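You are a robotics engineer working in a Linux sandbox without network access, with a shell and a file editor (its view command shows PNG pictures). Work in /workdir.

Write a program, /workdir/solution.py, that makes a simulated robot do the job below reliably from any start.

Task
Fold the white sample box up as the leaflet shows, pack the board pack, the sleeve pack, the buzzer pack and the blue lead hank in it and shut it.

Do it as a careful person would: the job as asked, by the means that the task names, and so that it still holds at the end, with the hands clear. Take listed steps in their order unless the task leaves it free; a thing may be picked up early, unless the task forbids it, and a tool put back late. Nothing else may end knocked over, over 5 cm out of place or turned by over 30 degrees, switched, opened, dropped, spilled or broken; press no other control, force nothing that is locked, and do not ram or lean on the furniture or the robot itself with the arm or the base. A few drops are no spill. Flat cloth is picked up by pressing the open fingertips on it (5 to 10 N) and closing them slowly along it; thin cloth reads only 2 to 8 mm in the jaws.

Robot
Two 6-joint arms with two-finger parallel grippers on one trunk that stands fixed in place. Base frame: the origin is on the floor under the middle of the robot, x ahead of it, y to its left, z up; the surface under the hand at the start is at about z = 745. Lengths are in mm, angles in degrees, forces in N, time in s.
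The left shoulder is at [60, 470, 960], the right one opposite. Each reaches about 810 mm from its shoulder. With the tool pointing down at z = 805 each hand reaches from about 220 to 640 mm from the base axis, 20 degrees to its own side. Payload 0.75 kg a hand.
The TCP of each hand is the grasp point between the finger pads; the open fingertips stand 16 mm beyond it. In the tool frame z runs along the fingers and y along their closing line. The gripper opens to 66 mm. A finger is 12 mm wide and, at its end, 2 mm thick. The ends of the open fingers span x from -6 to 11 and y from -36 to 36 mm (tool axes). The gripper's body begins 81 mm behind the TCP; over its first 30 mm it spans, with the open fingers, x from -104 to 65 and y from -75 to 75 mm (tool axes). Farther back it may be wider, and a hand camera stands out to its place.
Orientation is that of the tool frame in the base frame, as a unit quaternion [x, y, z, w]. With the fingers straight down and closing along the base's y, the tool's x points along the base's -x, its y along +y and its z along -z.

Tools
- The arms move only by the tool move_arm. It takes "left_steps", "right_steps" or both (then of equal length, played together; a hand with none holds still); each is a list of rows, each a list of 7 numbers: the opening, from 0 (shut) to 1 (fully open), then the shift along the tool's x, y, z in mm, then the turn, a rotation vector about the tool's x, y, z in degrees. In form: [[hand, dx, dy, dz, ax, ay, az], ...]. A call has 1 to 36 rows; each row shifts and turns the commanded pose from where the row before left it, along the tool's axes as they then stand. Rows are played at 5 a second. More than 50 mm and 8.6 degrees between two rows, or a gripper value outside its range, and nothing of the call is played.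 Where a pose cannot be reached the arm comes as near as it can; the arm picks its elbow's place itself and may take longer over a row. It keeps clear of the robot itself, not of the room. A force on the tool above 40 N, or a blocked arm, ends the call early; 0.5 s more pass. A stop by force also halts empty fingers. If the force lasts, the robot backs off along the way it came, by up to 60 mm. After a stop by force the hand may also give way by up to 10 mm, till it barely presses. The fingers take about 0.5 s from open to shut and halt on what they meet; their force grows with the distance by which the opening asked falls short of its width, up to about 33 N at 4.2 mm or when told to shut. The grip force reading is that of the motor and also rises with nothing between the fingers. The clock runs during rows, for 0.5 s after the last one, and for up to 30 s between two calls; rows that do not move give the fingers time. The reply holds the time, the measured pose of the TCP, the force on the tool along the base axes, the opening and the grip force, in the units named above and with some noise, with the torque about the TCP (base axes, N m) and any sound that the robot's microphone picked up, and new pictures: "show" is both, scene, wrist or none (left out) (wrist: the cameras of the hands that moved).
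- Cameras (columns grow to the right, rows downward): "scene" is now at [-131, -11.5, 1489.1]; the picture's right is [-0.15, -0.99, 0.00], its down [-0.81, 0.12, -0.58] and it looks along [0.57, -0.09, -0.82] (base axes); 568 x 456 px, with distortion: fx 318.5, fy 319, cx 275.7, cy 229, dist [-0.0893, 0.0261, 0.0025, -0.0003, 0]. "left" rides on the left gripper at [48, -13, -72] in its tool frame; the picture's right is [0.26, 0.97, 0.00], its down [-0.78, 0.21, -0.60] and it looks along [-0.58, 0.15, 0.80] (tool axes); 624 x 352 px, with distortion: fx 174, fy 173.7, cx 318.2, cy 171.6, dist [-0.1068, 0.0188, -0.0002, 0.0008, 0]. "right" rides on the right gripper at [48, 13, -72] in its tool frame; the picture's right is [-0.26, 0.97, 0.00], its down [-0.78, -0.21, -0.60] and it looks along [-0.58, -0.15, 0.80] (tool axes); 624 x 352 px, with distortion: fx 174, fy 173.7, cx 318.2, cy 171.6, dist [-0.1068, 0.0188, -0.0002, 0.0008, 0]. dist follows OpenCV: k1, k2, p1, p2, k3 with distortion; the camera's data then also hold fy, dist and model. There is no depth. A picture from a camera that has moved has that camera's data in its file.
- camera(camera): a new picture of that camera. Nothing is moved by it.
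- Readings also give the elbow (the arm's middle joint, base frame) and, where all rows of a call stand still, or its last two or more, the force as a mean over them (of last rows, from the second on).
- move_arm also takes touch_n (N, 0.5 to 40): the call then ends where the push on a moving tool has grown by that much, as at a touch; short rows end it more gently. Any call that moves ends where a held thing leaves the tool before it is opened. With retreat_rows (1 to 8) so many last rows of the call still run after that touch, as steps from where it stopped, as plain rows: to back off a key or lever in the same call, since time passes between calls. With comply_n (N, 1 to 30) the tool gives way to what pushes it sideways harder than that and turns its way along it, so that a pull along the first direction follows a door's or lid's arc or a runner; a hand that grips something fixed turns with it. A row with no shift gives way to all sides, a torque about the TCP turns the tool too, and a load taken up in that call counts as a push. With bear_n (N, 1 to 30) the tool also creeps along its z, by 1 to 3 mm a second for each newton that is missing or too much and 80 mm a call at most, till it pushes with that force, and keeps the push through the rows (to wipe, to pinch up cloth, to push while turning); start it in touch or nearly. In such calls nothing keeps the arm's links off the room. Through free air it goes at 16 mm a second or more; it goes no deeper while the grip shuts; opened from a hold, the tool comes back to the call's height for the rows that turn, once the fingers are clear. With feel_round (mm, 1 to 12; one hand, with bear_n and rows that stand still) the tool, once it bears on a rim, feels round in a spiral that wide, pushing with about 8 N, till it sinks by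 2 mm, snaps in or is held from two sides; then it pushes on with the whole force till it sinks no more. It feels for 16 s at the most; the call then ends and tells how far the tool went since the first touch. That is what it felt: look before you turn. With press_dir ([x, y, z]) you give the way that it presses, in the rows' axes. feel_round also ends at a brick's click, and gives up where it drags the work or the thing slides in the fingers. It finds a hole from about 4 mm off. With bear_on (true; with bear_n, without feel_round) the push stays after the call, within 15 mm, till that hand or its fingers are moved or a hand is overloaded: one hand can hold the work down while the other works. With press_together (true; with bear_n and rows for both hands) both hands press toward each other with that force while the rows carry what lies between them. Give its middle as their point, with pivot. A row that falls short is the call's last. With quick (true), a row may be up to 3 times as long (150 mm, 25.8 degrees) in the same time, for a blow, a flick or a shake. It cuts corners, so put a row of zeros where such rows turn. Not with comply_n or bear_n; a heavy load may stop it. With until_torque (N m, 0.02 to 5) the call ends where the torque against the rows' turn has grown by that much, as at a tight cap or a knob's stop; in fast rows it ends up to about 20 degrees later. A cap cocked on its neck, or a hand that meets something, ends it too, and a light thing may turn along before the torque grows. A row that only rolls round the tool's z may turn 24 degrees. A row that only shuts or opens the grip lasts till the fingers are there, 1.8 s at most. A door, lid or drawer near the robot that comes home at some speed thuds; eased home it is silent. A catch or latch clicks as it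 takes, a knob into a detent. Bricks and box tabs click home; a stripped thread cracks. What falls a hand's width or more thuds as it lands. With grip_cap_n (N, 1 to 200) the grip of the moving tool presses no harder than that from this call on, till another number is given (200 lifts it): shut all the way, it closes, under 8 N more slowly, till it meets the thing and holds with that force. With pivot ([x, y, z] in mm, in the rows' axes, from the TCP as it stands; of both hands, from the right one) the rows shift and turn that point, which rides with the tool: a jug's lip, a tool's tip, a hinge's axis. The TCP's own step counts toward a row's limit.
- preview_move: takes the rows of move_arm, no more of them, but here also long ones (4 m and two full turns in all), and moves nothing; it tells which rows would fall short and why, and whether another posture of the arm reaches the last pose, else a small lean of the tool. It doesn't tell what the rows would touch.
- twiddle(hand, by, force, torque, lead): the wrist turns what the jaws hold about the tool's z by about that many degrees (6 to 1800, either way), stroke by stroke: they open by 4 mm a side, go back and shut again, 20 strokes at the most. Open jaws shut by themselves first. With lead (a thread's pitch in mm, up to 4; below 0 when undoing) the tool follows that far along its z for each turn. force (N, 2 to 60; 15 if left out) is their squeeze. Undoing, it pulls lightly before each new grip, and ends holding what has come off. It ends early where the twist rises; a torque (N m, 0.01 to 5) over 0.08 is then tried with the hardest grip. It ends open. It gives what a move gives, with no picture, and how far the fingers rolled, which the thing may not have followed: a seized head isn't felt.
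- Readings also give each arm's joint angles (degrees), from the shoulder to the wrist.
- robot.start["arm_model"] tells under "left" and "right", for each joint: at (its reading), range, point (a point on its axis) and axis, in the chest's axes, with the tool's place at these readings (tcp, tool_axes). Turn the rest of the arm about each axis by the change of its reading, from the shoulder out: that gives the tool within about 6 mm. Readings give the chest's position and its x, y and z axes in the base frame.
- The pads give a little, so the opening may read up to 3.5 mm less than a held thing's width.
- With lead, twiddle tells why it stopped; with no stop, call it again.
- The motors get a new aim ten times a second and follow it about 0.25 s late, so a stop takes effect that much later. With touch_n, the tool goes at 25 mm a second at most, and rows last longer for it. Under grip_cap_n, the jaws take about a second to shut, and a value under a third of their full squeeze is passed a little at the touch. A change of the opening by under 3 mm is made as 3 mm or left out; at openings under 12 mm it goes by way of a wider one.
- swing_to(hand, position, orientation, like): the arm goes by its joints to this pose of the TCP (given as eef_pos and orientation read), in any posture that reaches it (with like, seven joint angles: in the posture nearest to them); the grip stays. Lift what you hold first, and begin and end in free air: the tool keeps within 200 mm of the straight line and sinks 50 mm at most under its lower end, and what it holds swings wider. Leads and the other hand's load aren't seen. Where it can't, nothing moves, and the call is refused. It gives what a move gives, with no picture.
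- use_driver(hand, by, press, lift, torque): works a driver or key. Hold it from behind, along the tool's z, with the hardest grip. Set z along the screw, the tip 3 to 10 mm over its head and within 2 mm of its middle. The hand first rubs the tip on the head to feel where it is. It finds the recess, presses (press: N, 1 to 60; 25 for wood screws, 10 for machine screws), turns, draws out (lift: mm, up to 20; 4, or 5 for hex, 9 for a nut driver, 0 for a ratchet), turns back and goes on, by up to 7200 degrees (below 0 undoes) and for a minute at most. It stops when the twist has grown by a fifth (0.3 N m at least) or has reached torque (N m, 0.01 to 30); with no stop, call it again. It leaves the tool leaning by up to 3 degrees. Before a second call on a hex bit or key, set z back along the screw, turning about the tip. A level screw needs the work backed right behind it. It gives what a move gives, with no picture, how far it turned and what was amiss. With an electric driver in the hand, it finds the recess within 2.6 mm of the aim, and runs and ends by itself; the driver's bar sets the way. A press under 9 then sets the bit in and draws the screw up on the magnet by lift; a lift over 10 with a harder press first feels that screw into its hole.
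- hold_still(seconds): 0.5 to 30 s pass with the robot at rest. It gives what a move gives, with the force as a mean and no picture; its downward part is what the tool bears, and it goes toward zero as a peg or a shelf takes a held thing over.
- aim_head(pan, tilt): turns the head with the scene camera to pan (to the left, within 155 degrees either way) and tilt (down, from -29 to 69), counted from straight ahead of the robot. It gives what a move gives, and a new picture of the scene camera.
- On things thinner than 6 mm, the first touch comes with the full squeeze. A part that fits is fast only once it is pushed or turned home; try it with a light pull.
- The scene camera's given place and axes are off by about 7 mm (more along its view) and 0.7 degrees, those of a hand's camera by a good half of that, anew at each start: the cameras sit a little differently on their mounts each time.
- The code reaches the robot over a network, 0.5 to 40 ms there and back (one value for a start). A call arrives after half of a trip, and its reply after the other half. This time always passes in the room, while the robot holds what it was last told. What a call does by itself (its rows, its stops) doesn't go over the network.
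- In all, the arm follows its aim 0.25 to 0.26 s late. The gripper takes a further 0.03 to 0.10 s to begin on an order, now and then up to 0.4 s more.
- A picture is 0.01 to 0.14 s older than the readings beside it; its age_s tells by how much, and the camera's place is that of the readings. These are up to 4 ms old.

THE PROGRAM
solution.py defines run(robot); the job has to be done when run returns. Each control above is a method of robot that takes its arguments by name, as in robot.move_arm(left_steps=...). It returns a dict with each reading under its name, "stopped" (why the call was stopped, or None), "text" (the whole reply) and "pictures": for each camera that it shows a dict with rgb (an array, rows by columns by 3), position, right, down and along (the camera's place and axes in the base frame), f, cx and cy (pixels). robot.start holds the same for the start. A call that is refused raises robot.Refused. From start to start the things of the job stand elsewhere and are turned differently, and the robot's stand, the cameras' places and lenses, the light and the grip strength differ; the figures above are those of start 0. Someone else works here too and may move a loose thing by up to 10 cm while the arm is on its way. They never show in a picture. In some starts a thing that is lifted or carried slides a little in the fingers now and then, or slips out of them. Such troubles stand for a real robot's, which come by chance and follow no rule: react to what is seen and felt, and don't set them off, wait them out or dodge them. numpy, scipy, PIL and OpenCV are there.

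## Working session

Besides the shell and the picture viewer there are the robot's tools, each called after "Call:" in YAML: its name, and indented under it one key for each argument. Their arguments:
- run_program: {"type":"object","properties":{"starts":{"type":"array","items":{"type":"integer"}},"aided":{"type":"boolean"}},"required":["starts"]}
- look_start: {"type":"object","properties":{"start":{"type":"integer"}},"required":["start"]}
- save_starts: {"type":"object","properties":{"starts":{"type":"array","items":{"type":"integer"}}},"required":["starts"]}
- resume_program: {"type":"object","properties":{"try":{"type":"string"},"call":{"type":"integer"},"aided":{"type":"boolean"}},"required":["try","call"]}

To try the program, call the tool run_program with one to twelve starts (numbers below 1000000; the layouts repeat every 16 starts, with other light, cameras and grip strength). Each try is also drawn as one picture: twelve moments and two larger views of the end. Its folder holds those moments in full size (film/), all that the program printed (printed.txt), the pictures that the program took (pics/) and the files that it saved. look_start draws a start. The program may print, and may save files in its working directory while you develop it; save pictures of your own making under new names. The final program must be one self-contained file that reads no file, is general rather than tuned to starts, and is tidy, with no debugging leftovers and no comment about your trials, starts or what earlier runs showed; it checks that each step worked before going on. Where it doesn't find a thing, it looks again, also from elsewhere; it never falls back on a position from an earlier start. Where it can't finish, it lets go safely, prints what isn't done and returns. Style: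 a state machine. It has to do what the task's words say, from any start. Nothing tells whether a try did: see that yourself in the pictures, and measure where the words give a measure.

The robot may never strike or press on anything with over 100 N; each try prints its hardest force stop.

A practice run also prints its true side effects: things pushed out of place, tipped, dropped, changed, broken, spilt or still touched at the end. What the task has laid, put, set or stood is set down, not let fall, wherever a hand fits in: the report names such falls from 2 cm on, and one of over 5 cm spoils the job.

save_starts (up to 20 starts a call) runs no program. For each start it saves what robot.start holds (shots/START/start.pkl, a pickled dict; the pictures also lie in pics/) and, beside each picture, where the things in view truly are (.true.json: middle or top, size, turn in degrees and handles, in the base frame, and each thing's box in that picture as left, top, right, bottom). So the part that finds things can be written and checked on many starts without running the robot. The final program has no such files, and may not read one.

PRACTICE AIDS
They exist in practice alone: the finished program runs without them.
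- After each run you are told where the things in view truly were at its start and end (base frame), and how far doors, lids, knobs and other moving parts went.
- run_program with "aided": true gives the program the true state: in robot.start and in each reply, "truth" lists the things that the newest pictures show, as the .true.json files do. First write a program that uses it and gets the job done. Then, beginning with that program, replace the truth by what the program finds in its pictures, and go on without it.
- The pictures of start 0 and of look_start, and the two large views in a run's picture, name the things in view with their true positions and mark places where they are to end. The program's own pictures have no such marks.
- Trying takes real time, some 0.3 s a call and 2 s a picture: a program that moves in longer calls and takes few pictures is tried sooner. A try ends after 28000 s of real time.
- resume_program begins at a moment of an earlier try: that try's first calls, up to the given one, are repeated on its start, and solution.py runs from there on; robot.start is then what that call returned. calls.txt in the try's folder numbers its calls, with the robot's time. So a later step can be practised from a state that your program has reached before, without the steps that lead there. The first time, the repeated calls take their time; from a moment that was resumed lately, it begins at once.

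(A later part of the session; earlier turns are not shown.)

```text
truly, at the start (base frame, mm): white sample box middle [397.0, 111.0, 746.0], turned 10.0 degrees; board pack middle [413.0, -224.0, 755.0], turned -66.0 degrees; white sample box inside top [397.0, 112.0, 748.0], turned 10.0 degrees; sleeve pack middle [294.0, -170.0, 754.0], turned -55.0 degrees; buzzer pack middle [607.0, -235.0, 754.0], turned 80.0 degrees; blue lead hank middle [438.0, -137.0, 755.0], turned 149.0 degrees; white sample box front wall middle [416.0, 8.0, 746.0], turned to -0.0 degrees (shut 90.0, open 0.0); white sample box left front ear middle [306.0, -13.0, 746.0], turned to -0.0 degrees (shut 90.0, open 0.0); white sample box left side middle [287.0, 90.0, 746.0], turned to -0.0 degrees (shut 90.0, open 0.0); white sample box wall top middle [421.0, -21.0, 746.0], turned to -0.0 degrees (shut 90.0, open 0.0); white sample box inner wall middle [426.0, -49.0, 746.0], turned to -0.0 degrees (shut 90.0, open 0.0); white sample box right front ear middle [526.0, 28.0, 746.0], turned to -0.0 degrees (shut 90.0, open 0.0); white sample box back wall middle [378.0, 214.0, 746.0], turned to -0.0 degrees (shut 90.0, open 0.0); white sample box left back ear middle [268.0, 193.0, 746.0], turned to 0.0 degrees (shut 90.0, open 0.0); white sample box right side middle [507.0, 131.0, 746.0], turned to -0.0 degrees (shut 90.0, open 0.0); white sample box right back ear middle [488.0, 234.0, 746.0], turned to 0.0 degrees (shut 90.0, open 0.0)
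truly, at the end (base frame, mm): white sample box middle [377.0, -23.0, 746.0], turned -1.0 degrees; board pack middle [408.0, 8.0, 758.0], turned -2.0 degrees; white sample box inside top [377.0, -22.0, 748.0], turned -1.0 degrees; sleeve pack middle [337.0, 8.0, 757.0], turned -1.0 degrees; white sample box wall top middle [376.0, -99.0, 798.0], turned to 88.9 degrees (shut 90.0, open 0.0); white sample box left front ear middle [318.0, -98.0, 772.0], turned to 89.6 degrees (shut 90.0, open 0.0); white sample box front wall middle [376.0, -103.0, 772.0], turned to 89.4 degrees (shut 90.0, open 0.0); white sample box inner wall middle [376.0, -96.0, 773.0], turned to 90.3 degrees (shut 90.0, open 0.0); white sample box left back ear middle [320.0, 53.0, 772.0], turned to 89.5 degrees (shut 90.0, open 0.0); white sample box back wall middle [378.0, 57.0, 772.0], turned to 87.7 degrees (shut 90.0, open 0.0)
truly, parts that move: white sample box front wall turns from 90 (shut) to 0 (open) degrees: -0 at the start, -2.5 to 90.4 on the way, 89.4 at the end; white sample box left front ear turns from 90 (shut) to 0 (open) degrees: -0 at the start, -42.9 to 142.2 on the way, 89.6 at the end; white sample box left side turns from 90 (shut) to 0 (open) degrees: -0 at the start, -0 to 151.9 on the way, 89.6 at the end; white sample box wall top turns from 90 (shut) to 0 (open) degrees: -0 at the start, -0.2 to 89.2 on the way, 88.9 at the end; white sample box inner wall turns from 90 (shut) to 0 (open) degrees: -0 at the start, -0 to 110.9 on the way, 90.3 at the end; white sample box right front ear turns from 90 (shut) to 0 (open) degrees: -0 at the start, -38.7 to 148.1 on the way, 89.6 at the end; white sample box back wall turns from 90 (shut) to 0 (open) degrees: -0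 at the start, -0.7 to 90.5 on the way, 87.7 at the end; white sample box left back ear turns from 90 (shut) to 0 (open) degrees: 0 at the start, -43.3 to 144.2 on the way, 89.5 at the end

start 999210: the program ran to its end; ended at 903 s after 368 calls; force stops 1, the hardest at 40 N; side effects: none; picture: runs/124_start999210/film.png
truly, at the start (base frame, mm): white sample box middle [417.0, 162.0, 746.0], turned 22.0 degrees; board pack middle [594.0, -79.0, 755.0], turned -6.0 degrees; white sample box inside top [417.0, 164.0, 748.0], turned 22.0 degrees; sleeve pack middle [418.0, -106.0, 754.0], turned -114.0 degrees; buzzer pack middle [575.0, -7.0, 754.0], turned 1.0 degrees; blue lead hank middle [501.0, -101.0, 755.0], turned -120.0 degrees; white sample box left front ear middle [353.0, 23.0, 746.0], turned to -0.0 degrees (shut 90.0, open 0.0); white sample box inner wall middle [478.0, 12.0, 746.0], turned to -0.0 degrees (shut 90.0, open 0.0); white sample box back wall middle [378.0, 259.0, 746.0], turned to -0.0 degrees (shut 90.0, open 0.0); white sample box wall top middle [468.0, 38.0, 746.0], turned to -0.0 degrees (shut 90.0, open 0.0); white sample box left back ear middle [274.0, 217.0, 746.0], turned to 0.0 degrees (shut 90.0, open 0.0); white sample box left side middle [313.0, 120.0, 746.0], turned to 0.0 degrees (shut 90.0, open 0.0); white sample box front wall middle [457.0, 65.0, 746.0], turned to -0.0 degrees (shut 90.0, open 0.0); white sample box lid middle [340.0, 352.0, 746.0], turned to -0.0 degrees (shut 90.0, open 0.0); white sample box right back ear middle [482.0, 301.0, 746.0], turned to 0.0 degrees (shut 90.0, open 0.0); white sample box left lid wing middle [245.0, 316.0, 746.0], turned to 0.0 degrees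 (shut 90.0, open 0.0)
truly, at the end (base frame, mm): white sample box middle [368.0, -22.0, 746.0], turned -1.0 degrees; board pack middle [402.0, 9.0, 758.0], turned -1.0 degrees; white sample box inside top [368.0, -20.0, 748.0], turned -1.0 degrees; sleeve pack middle [333.0, 7.0, 757.0], turned 180.0 degrees; buzzer pack middle [406.0, -49.0, 757.0], turned 0.0 degrees; blue lead hank middle [336.0, -49.0, 758.0], turned -180.0 degrees; white sample box wall top middle [367.0, -98.0, 798.0], turned to 89.9 degrees (shut 90.0, open 0.0); white sample box left front ear middle [310.0, -97.0, 772.0], turned to 89.6 degrees (shut 90.0, open 0.0); white sample box front wall middle [367.0, -101.0, 772.0], turned to 89.4 degrees (shut 90.0, open 0.0); white sample box inner wall middle [368.0, -94.0, 772.0], turned to 89.3 degrees (shut 90.0, open 0.0); white sample box lid flap middle [368.0, -90.0, 773.0], turned to 86.2 degrees (shut 90.0, open 0.0); white sample box left back ear middle [311.0, 55.0, 772.0], turned to 89.5 degrees (shut 90.0, open 0.0); white sample box back wall middle [369.0, 58.0, 772.0], turned to 87.6 degrees (shut 90.0, open 0.0)
truly, parts that move: white sample box left front ear turns from 90 (shut) to 0 (open) degrees: -0 at the start, -63.2 to 142.8 on the way, 89.6 at the end; white sample box inner wall turns from 90 (shut) to 0 (open) degrees: -0 at the start, -0 to 113.2 on the way, 89.3 at the end; white sample box back wall turns from 90 (shut) to 0 (open) degrees: -0 at the start, -0.8 to 90.5 on the way, 87.6 at the end; white sample box wall top turns from 90 (shut) to 0 (open) degrees: -0 at the start, -0.2 to 91.1 on the way, 89.9 at the end; white sample box left back ear turns from 90 (shut) to 0 (open) degrees: 0 at the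 start, -63.2 to 143.7 on the way, 89.5 at the end; white sample box left side turns from 90 (shut) to 0 (open) degrees: 0 at the start, 0 to 156.1 on the way, 89.9 at the end; white sample box front wall turns from 90 (shut) to 0 (open) degrees: -0 at the start, -2.6 to 90.3 on the way, 89.4 at the end; white sample box lid turns from 90 (shut) to 0 (open) degrees: -0 at the start, -1.3 to 93.5 on the way, 93.5 at the end
sides: a move ended early: stopped in row 7 (left hand): the force on the tool passed its limit at 40 N (the readings are from after the stop); the commanded pose is now the measured one

start 965212: the program ran to its end; ended at 836 s after 324 calls; force stops 0; side effects: none; picture: runs/124_start965212/film.png
truly, at the start (base frame, mm): white sample box middle [400.0, 238.0, 746.0], turned -30.0 degrees; board pack middle [374.0, -273.0, 755.0], turned -55.0 degrees; white sample box inside top [401.0, 239.0, 748.0], turned -30.0 degrees; sleeve pack middle [303.0, -136.0, 754.0], turned 107.0 degrees; buzzer pack middle [630.0, -167.0, 754.0], turned 74.0 degrees; blue lead hank middle [383.0, -21.0, 755.0], turned 103.0 degrees; white sample box front wall middle [347.0, 147.0, 746.0], turned to -0.0 degrees (shut 90.0, open 0.0); white sample box wall top middle [332.0, 122.0, 746.0], turned to -0.0 degrees (shut 90.0, open 0.0); white sample box inner wall middle [318.0, 98.0, 746.0], turned to -0.0 degrees (shut 90.0, open 0.0); white sample box left front ear middle [250.0, 204.0, 746.0], turned to -0.0 degrees (shut 90.0, open 0.0); white sample box left side middle [303.0, 294.0, 746.0], turned to -0.0 degrees (shut 90.0, open 0.0); white sample box right front ear middle [444.0, 90.0, 746.0], turned to -0.0 degrees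 (shut 90.0, open 0.0); white sample box right side middle [497.0, 181.0, 746.0], turned to 0.0 degrees (shut 90.0, open 0.0); white sample box back wall middle [453.0, 328.0, 746.0], turned to -0.0 degrees (shut 90.0, open 0.0); white sample box left back ear middle [356.0, 384.0, 746.0], turned to 0.0 degrees (shut 90.0, open 0.0); white sample box right back ear middle [550.0, 271.0, 746.0], turned to 0.0 degrees (shut 90.0, open 0.0)
truly, at the end (base frame, mm): white sample box middle [377.0, -25.0, 746.0], turned -1.0 degrees; board pack middle [411.0, 4.0, 758.0], turned -1.0 degrees; white sample box inside top [377.0, -24.0, 748.0], turned -1.0 degrees; sleeve pack middle [342.0, 5.0, 757.0], turned 179.0 degrees; blue lead hank middle [344.0, -53.0, 758.0], turned 180.0 degrees; white sample box wall top middle [376.0, -101.0, 798.0], turned to 90.5 degrees (shut 90.0, open 0.0); white sample box left front ear middle [318.0, -101.0, 772.0], turned to 89.6 degrees (shut 90.0, open 0.0); white sample box front wall middle [376.0, -105.0, 772.0], turned to 89.4 degrees (shut 90.0, open 0.0); white sample box inner wall middle [376.0, -98.0, 772.0], turned to 88.7 degrees (shut 90.0, open 0.0); white sample box right front ear middle [433.0, -102.0, 772.0], turned to 89.6 degrees (shut 90.0, open 0.0); white sample box left back ear middle [320.0, 51.0, 772.0], turned to 89.4 degrees (shut 90.0, open 0.0); white sample box back wall middle [378.0, 55.0, 772.0], turned to 87.6 degrees (shut 90.0, open 0.0)
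truly, parts that move: white sample box front wall turns from 90 (shut) to 0 (open) degrees: -0 at the start, -3.8 to 90.4 on the way, 89.4 at the end; white sample box wall top turns from 90 (shut) to 0 (open) degrees: -0 at the start, -0.2 to 90.8 on the way, 90.5 at the end; white sample box inner wall turns from 90 (shut) to 0 (open) degrees: -0 at the start, -0 to 117.6 on the way, 88.7 at the end; white sample box left front ear turns from 90 (shut) to 0 (open) degrees: -0 at the start, -50.4 to 141.1 on the way, 89.6 at the end; white sample box left side turns from 90 (shut) to 0 (open) degrees: -0 at the start, -0 to 152.2 on the way, 89.6 at the end; white sample box right front ear turns from 90 (shut) to 0 (open) degrees: -0 at the start, -32.3 to 147.9 on the way, 89.6 at the end; white sample box right side turns from 90 (shut) to 0 (open) degrees: 0 at the start, 0 to 147.7 on the way, 89.7 at the end; white sample box back wall turns from 90 (shut) to 0 (open) degrees: -0 at the start, -1.3 to 90.5 on the way, 87.6 at the end
```

```bash
cd /workdir && cmp solution.py dev/built_ctx17b.py && echo same; python3 dev/ends.py 124; ls -la /tmp/e.png; cat dev/ends.py
```

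```text
same
-rw-r--r-- 1 agent agent 1657423 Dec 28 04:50 /tmp/e.png
"""ends.py RUN: for each start, the last open-box scene picture and the final one, cropped."""
import sys, glob, re, cv2, numpy as np
run = sys.argv[1]
tiles = []
for d in sorted(glob.glob(f'/workdir/runs/{run}_*')):
    sc = sorted(glob.glob(d + '/pics/*_scene.png'))
    pair = []
    for f in (sc[-3], sc[-1]):
        im = cv2.imread(f)
        im = im[195:365, 190:400]
        pair.append(cv2.resize(im, None, fx=1.25, fy=1.25, interpolation=cv2.INTER_CUBIC))
    t = np.hstack(pair)
    cv2.putText(t, d.split('start')[-1], (4, 16), 0, 0.55, (0, 0, 255), 2)
    tiles.append(t)
while len(tiles) % 3: tiles.append(np.zeros_like(tiles[0]))
cv2.imwrite('/tmp/e.png', np.vstack([np.hstack(tiles[i:i + 3]) for i in range(0, len(tiles), 3)]))
```

View /tmp/e.png

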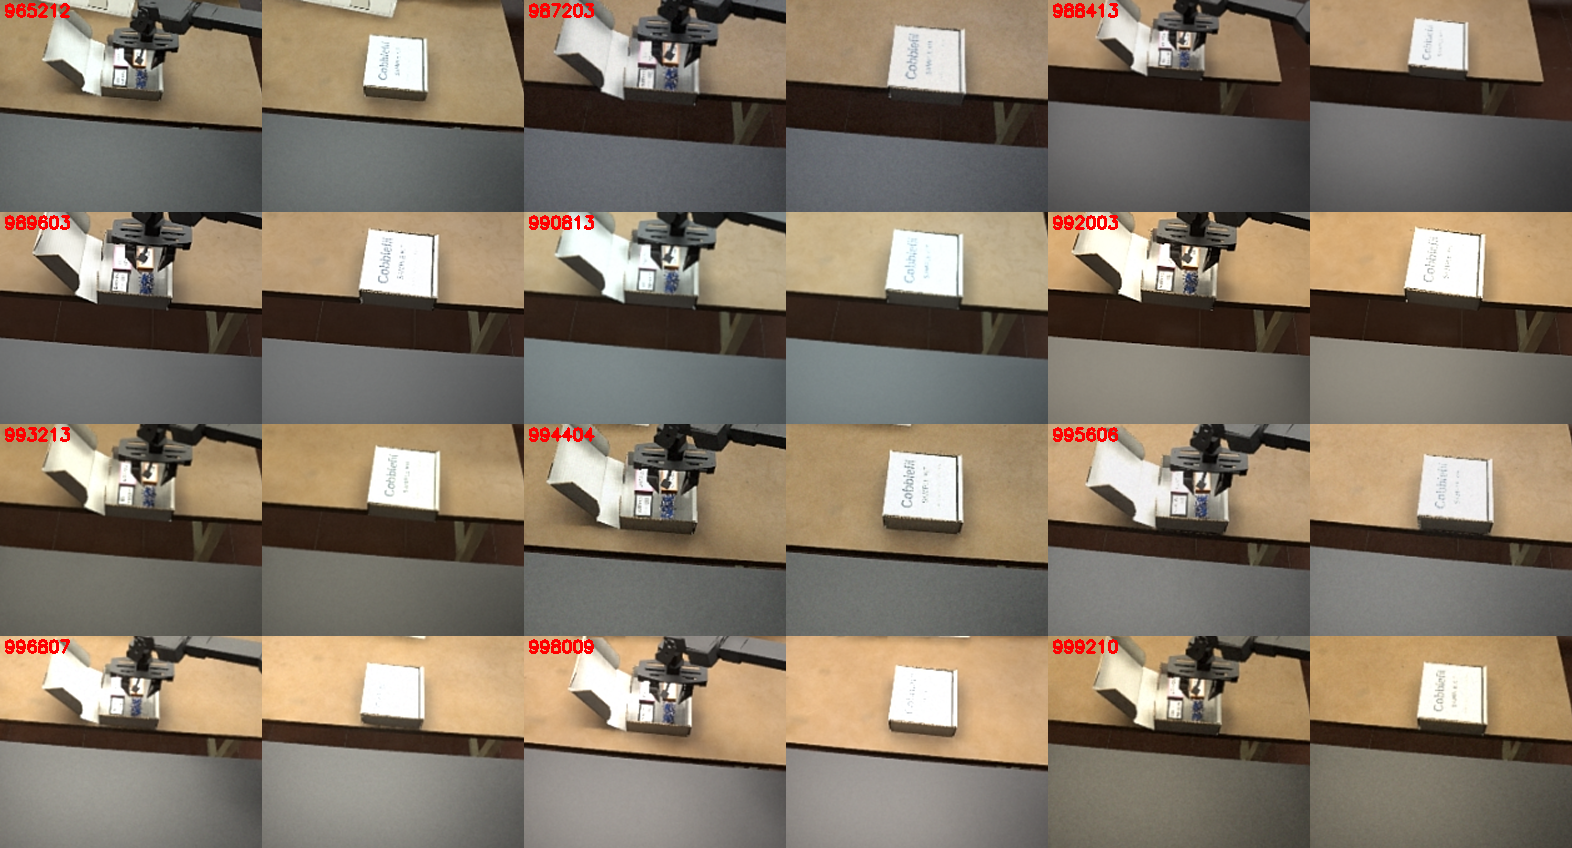

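```bash
cd /workdir && ls runs | grep '^124'; for d in runs/124_*; do echo "== $d"; cat $d/printed.txt | tail -8; done; ls runs/124_*996807*; grep -n -i "left the\|held thing\|thud" runs/124_*/calls.txt | head
```

```text
124_start965212
124_start987203
124_start988413
124_start989603
124_start990813
124_start992003
124_start993213
124_start994404
124_start995606
124_start996807
124_start998009
124_start999210
== runs/124_start965212
== runs/124_start987203
== runs/124_start988413
== runs/124_start989603
== runs/124_start990813
== runs/124_start992003
== runs/124_start993213
== runs/124_start994404
== runs/124_start995606
sides: a move ended early: stopped in row 5 (left hand): the force on the tool passed its limit at 40 N (the readings are from after the stop); the commanded pose is now the measured one
square: a move ended early: stopped in row 22 (left hand): the force on the tool passed its limit at 40 N (the readings are from after the stop); the commanded pose is now the measured one
== runs/124_start996807
fill: a move ended early: stopped in row 9 (right hand): the held thing left the tool; the commanded pose is now the measured one
== runs/124_start998009
== runs/124_start999210
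sides: a move ended early: stopped in row 7 (left hand): the force on the tool passed its limit at 40 N (the readings are from after the stop); the commanded pose is now the measured one
calls.txt
film
film.png
pics
printed.txt
solution.py
```

```bash
cd /workdir && d=runs/124_start996807; wc -l $d/calls.txt; tail -90 $d/calls.txt | cut -c1-190; ls $d/pics | grep png | tail -50
```

```text
337 runs/124_start996807/calls.txt
248 639.8 s move_arm
249 639.8 s camera
250 641.2 s move_arm
251 644.1 s move_arm
252 644.1 s camera
253 645.5 s move_arm
254 647.0 s move_arm
255 649.6 s move_arm
256 655.3 s move_arm
257 655.3 s camera
258 657.3 s move_arm
259 658.8 s move_arm
260 661.4 s move_arm
261 661.4 s camera
262 665.5 s move_arm
263 665.5 s camera
264 671.5 s move_arm
265 673.0 s move_arm
266 675.7 s move_arm
267 680.4 s move_arm
268 680.5 s camera
269 682.4 s move_arm
270 683.9 s move_arm
271 686.4 s move_arm
272 686.5 s camera
273 689.5 s move_arm
274 689.5 s camera
275 690.8 s move_arm
276 692.3 s move_arm
277 695.5 s move_arm
278 698.5 s move_arm
279 699.8 s move_arm
280 701.1 s move_arm
281 702.7 s move_arm
282 703.8 s move_arm
283 705.3 s move_arm
284 709.1 s move_arm
285 710.1 s aim_head
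286 710.3 s camera
287 711.5 s move_arm
288 715.4 s move_arm
289 715.4 s camera
290 717.0 s move_arm
291 717.0 s camera
292 721.3 s move_arm
293 721.4 s camera
294 724.0 s move_arm
295 724.1 s camera
296 725.7 s move_arm
297 725.7 s camera
298 727.0 s move_arm
299 728.5 s move_arm
300 731.4 s move_arm
301 734.7 s move_arm
302 734.7 s camera
303 736.7 s move_arm
304 738.2 s move_arm
305 740.7 s move_arm
306 740.8 s camera
307 743.6 s move_arm
308 743.6 s camera
309 744.8 s move_arm
310 746.3 s move_arm
311 749.1 s move_arm
312 753.8 s move_arm
313 753.8 s camera
314 755.7 s move_arm
315 757.2 s move_arm
316 759.8 s move_arm
317 759.8 s camera
318 760.0 s camera
319 763.2 s move_arm
320 763.2 s camera
321 765.1 s move_arm
322 765.2 s camera
323 770.1 s move_arm
324 772.0 s move_arm
325 776.6 s move_arm
326 777.7 s move_arm
327 782.1 s move_arm
328 785.4 s move_arm
329 788.5 s move_arm
330 790.4 s move_arm
331 792.9 s move_arm
332 818.4 s hold_still
333 820.4 s move_arm
334 822.7 s move_arm
335 826.4 s move_arm
336 836.9 s hold_still
337 838.0 s aim_head
122_right.png
126_left.png
133_left.png
135_left.png
141_left.png
143_left.png
152_left.png
162_left.png
172_left.png
173_scene.png
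183_left.png
190_right.png
198_scene.png
201_right.png
215_right.png
218_right.png
235_scene.png
237_scene.png
248_scene.png
250_scene.png
261_scene.png
263_scene.png
270_scene.png
271_scene.png
273_scene.png
277_right.png
286_scene.png
289_right.png
294_scene.png
298_right.png
300_right.png
305_scene.png
309_right.png
311_right.png
322_scene.png
323_scene.png
326_right.png
328_right.png
330_scene.png
332_right.png
334_right.png
339_scene.png
343_right.png
345_right.png
350_scene.png
354_right.png
355_scene.png
357_right.png
359_scene.png
375_scene.png
```

View /workdir/runs/124_start996807/film.png

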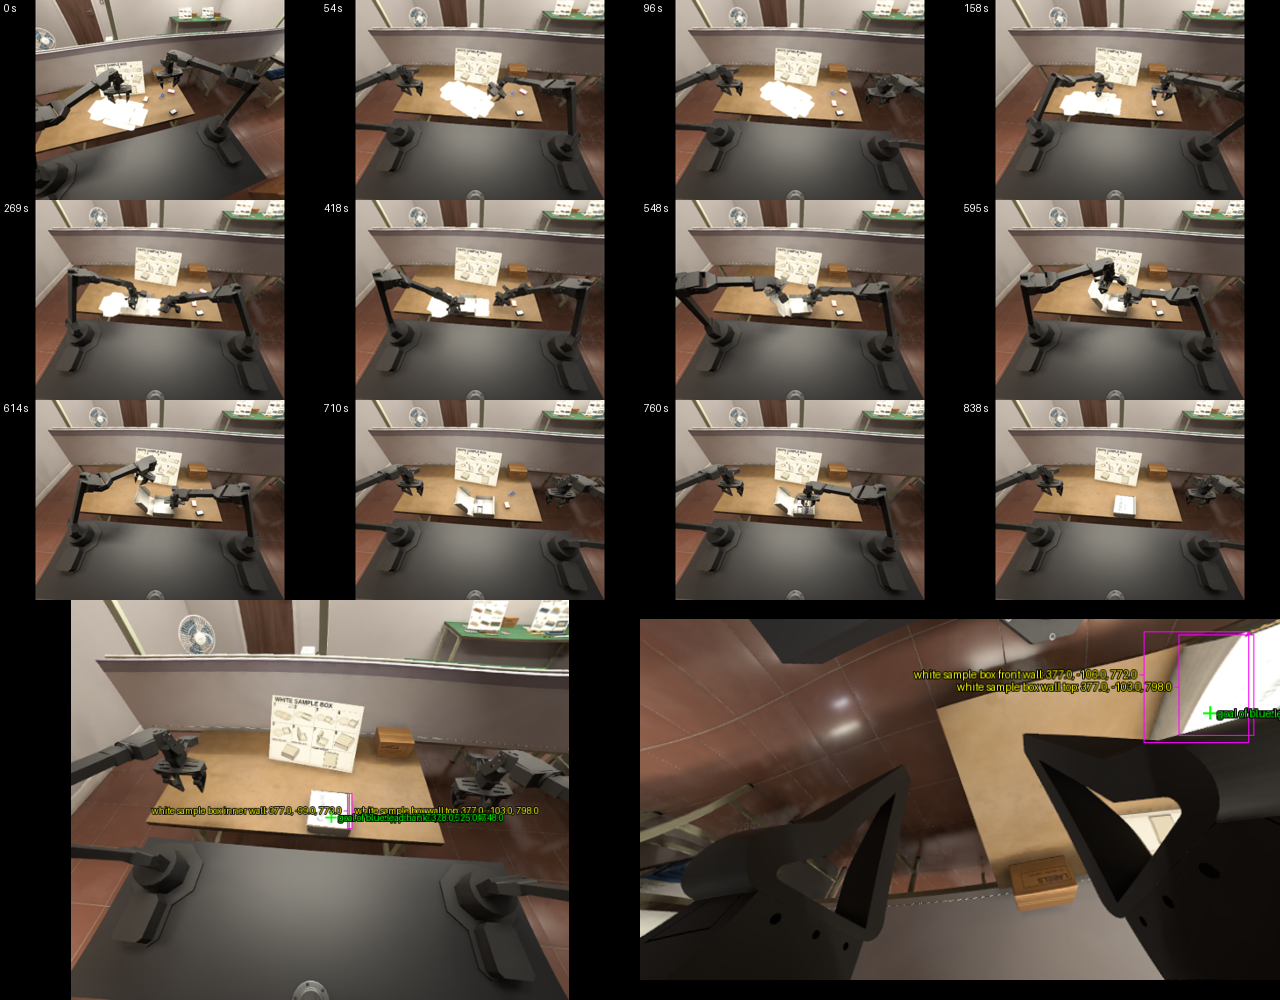

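```bash
cd /workdir && python3 - <<'E'
import cv2, numpy as np
d='runs/124_start996807/pics/'
ts=[]
for n in (286,294,305,322,323,330,339,350,355,359):
    im=cv2.imread(d+f'{n:03d}_scene.png')[170:310,200:430]
    im=cv2.resize(im,None,fx=1.7,fy=1.7,interpolation=cv2.INTER_CUBIC)
    cv2.putText(im,str(n),(4,16),0,0.55,(0,0,255),2); ts.append(im)
for n in (309,311,326,328,354,357):
    im=cv2.imread(d+f'{n:03d}_right.png')
    im=cv2.resize(im,(ts[0].shape[1],ts[0].shape[0]))
    cv2.putText(im,str(n),(4,16),0,0.55,(0,0,255),2); ts.append(im)
cv2.imwrite('/tmp/slip.png',np.vstack([np.hstack(ts[i:i+4]) for i in range(0,16,4)]))
E
```

```text
(no output)
```

View /tmp/slip.png

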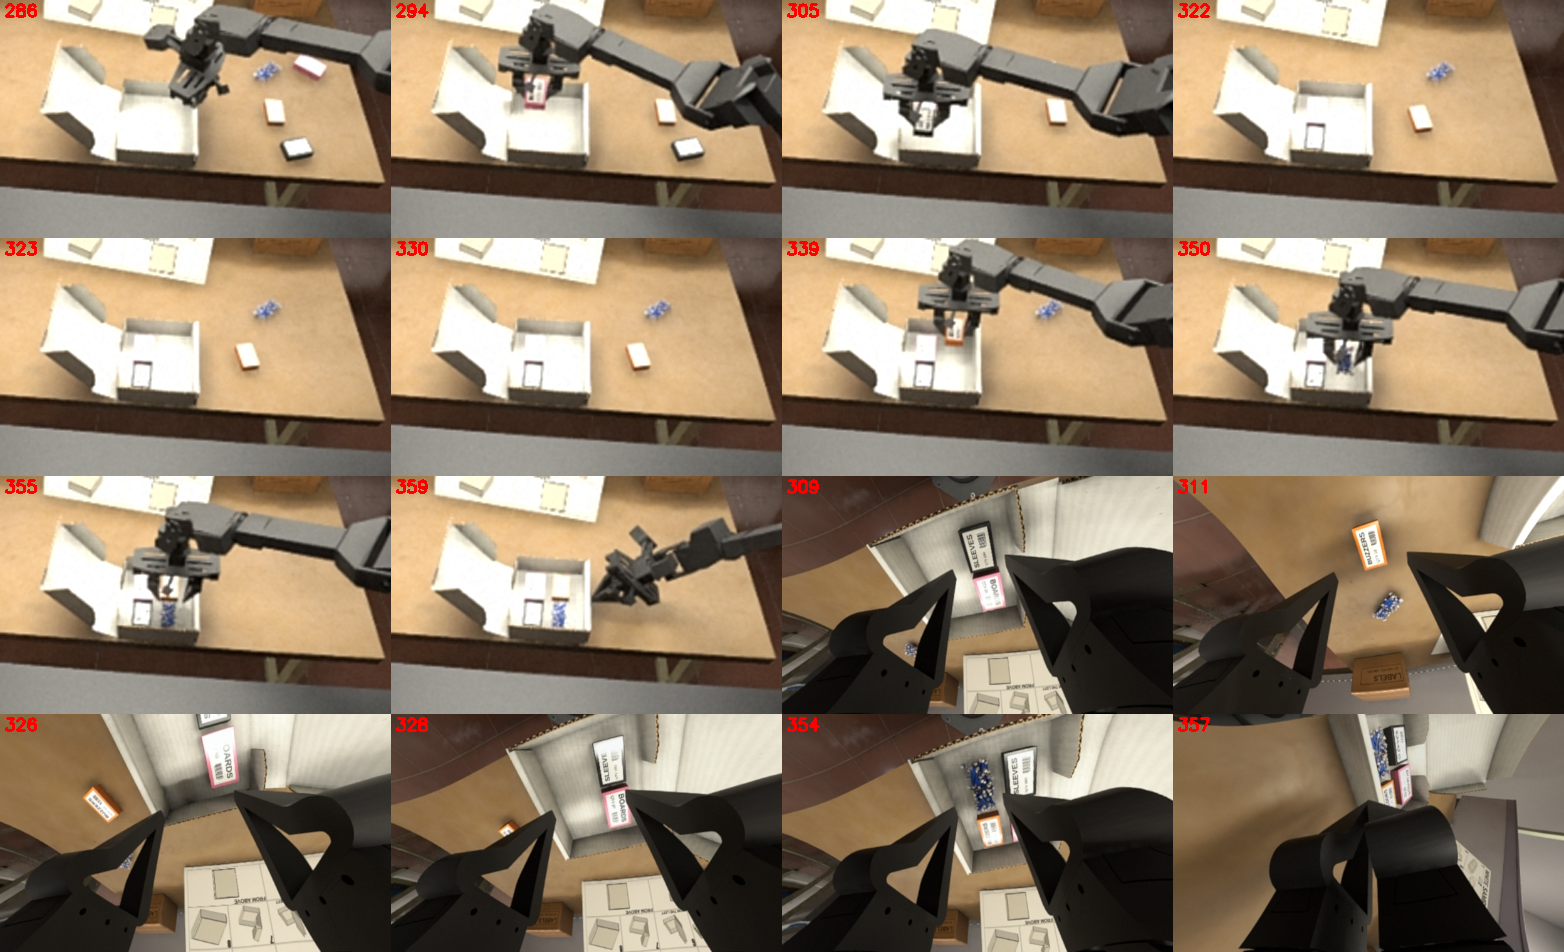

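```bash
cd /workdir && python3 -m py_compile solution.py && echo compiles; grep -n -i -E "open\(|imwrite|imread|pickle|np\.load|np\.save|truth|debug|TODO|start [0-9]|trial|earlier run" solution.py; grep -n "^import\|^from" solution.py; grep -n "print(" solution.py; sed -n 1,30p solution.py; tail -60 solution.py; cmp solution.py runs/124_start996807/solution.py && echo "same as tried"
```

```text
compiles
6:import contextlib
7:import copy
8:from collections import Counter, namedtuple
10:import numpy as np
11:import cv2
12:from scipy.ndimage import map_coordinates
13:from scipy.spatial.transform import Rotation
1906:        print(f'{state}: {trouble}')
1915:        print('Not done:', ', '.join(dict.fromkeys(list(STATES.values())[list(STATES).index(state):])))
"""Fold the sample box as its leaflet shows, pack the four packs in it and shut it.

The job is a state machine (class Job). The box is modelled as hinged panels, whose outline is fitted to the
pictures; the same fit calibrates the arms and cameras at the start.
"""
import contextlib
import copy
from collections import Counter, namedtuple

import numpy as np
import cv2
from scipy.ndimage import map_coordinates
from scipy.spatial.transform import Rotation

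rad, deg, norm = np.radians, np.degrees, np.linalg.norm
TABLE = 745.0


class Trouble(Exception):
    """A step did not come off."""


# ---------------------------------------------------------------- geometry

def V(*a):
    return np.array(a, float)


EX, EY, EZ = np.eye(3)

        self.move(right, Way(push=0), box.way((0, -100, 120)), pace=10)
        for name, angle in SHUT.items():
            self.belief.bend(name, angle)
        return 'inspect'

    def inspect(self):
        """With the hands clear, the box must have the outline of a shut one, and show lit card all over its top."""
        self.park(self.left, self.right)
        self.wait(10)
        view, lid = self.overview(guesses=LIDS), self.panel('lid')
        if self.lid_slope < 174:
            return 'shut'
        points = np.array([lid.point(x, y, 0) for x in range(-70, 71, 10) for y in range(140, 271, 10)])
        c = view.sample(self.belief.camera(view), points)
        if (is_card(c) & (c[:, 1] > 1.15)).mean() < 0.75:
            raise Trouble('the lid does not cover the box')
        return 'finished'

    # ------------------------------------------------------------ going from state to state

    def let_go(self):
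        """Set down what is carried, open the hands, draw them back along the fingers and park them."""
        if self.load and abs(self.right.opening - self.load[0].width) < 10:
            with contextlib.suppress(Trouble):
                self.put_aside(66)
        self.load = None
        self.holding.clear()
        for arm in (self.right, self.left):
            with contextlib.suppress(Trouble):
                self.move(arm, *dwell(4, opening=min(JAW, arm.opening + 20), push=0), grip_cap_n=200)
        for arm in sorted((self.right, self.left), key=lambda arm: -arm.where()[2]):
            with contextlib.suppress(Trouble):
                self.move(arm, arm.withdrawn(50), pace=12, free=True)
            with contextlib.suppress(Trouble):
                self.park(arm, height=self.headroom)

    def step(self, state):
        """Carry out a state and give the next one. After trouble, let go and see how the box is now."""
        self.tries[state] += 1
        try:
            return getattr(self, state)()
        except Trouble as trouble:
            self.note(state, trouble)
        self.let_go()
        with contextlib.suppress(Trouble):
            self.overview(moved=12, guesses=DOUBTS.get(state, [{}]))
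        return state

    @staticmethod
    def note(state, trouble):
        print(f'{state}: {trouble}')


def run(robot):
    job, state = Job(robot), 'survey'
    while state != 'finished' and job.tries[state] < MOST_TRIES:
        state = job.step(state)
    if state != 'finished':
        job.let_go()
        print('Not done:', ', '.join(dict.fromkeys(list(STATES.values())[list(STATES).index(state):])))
same as tried
```

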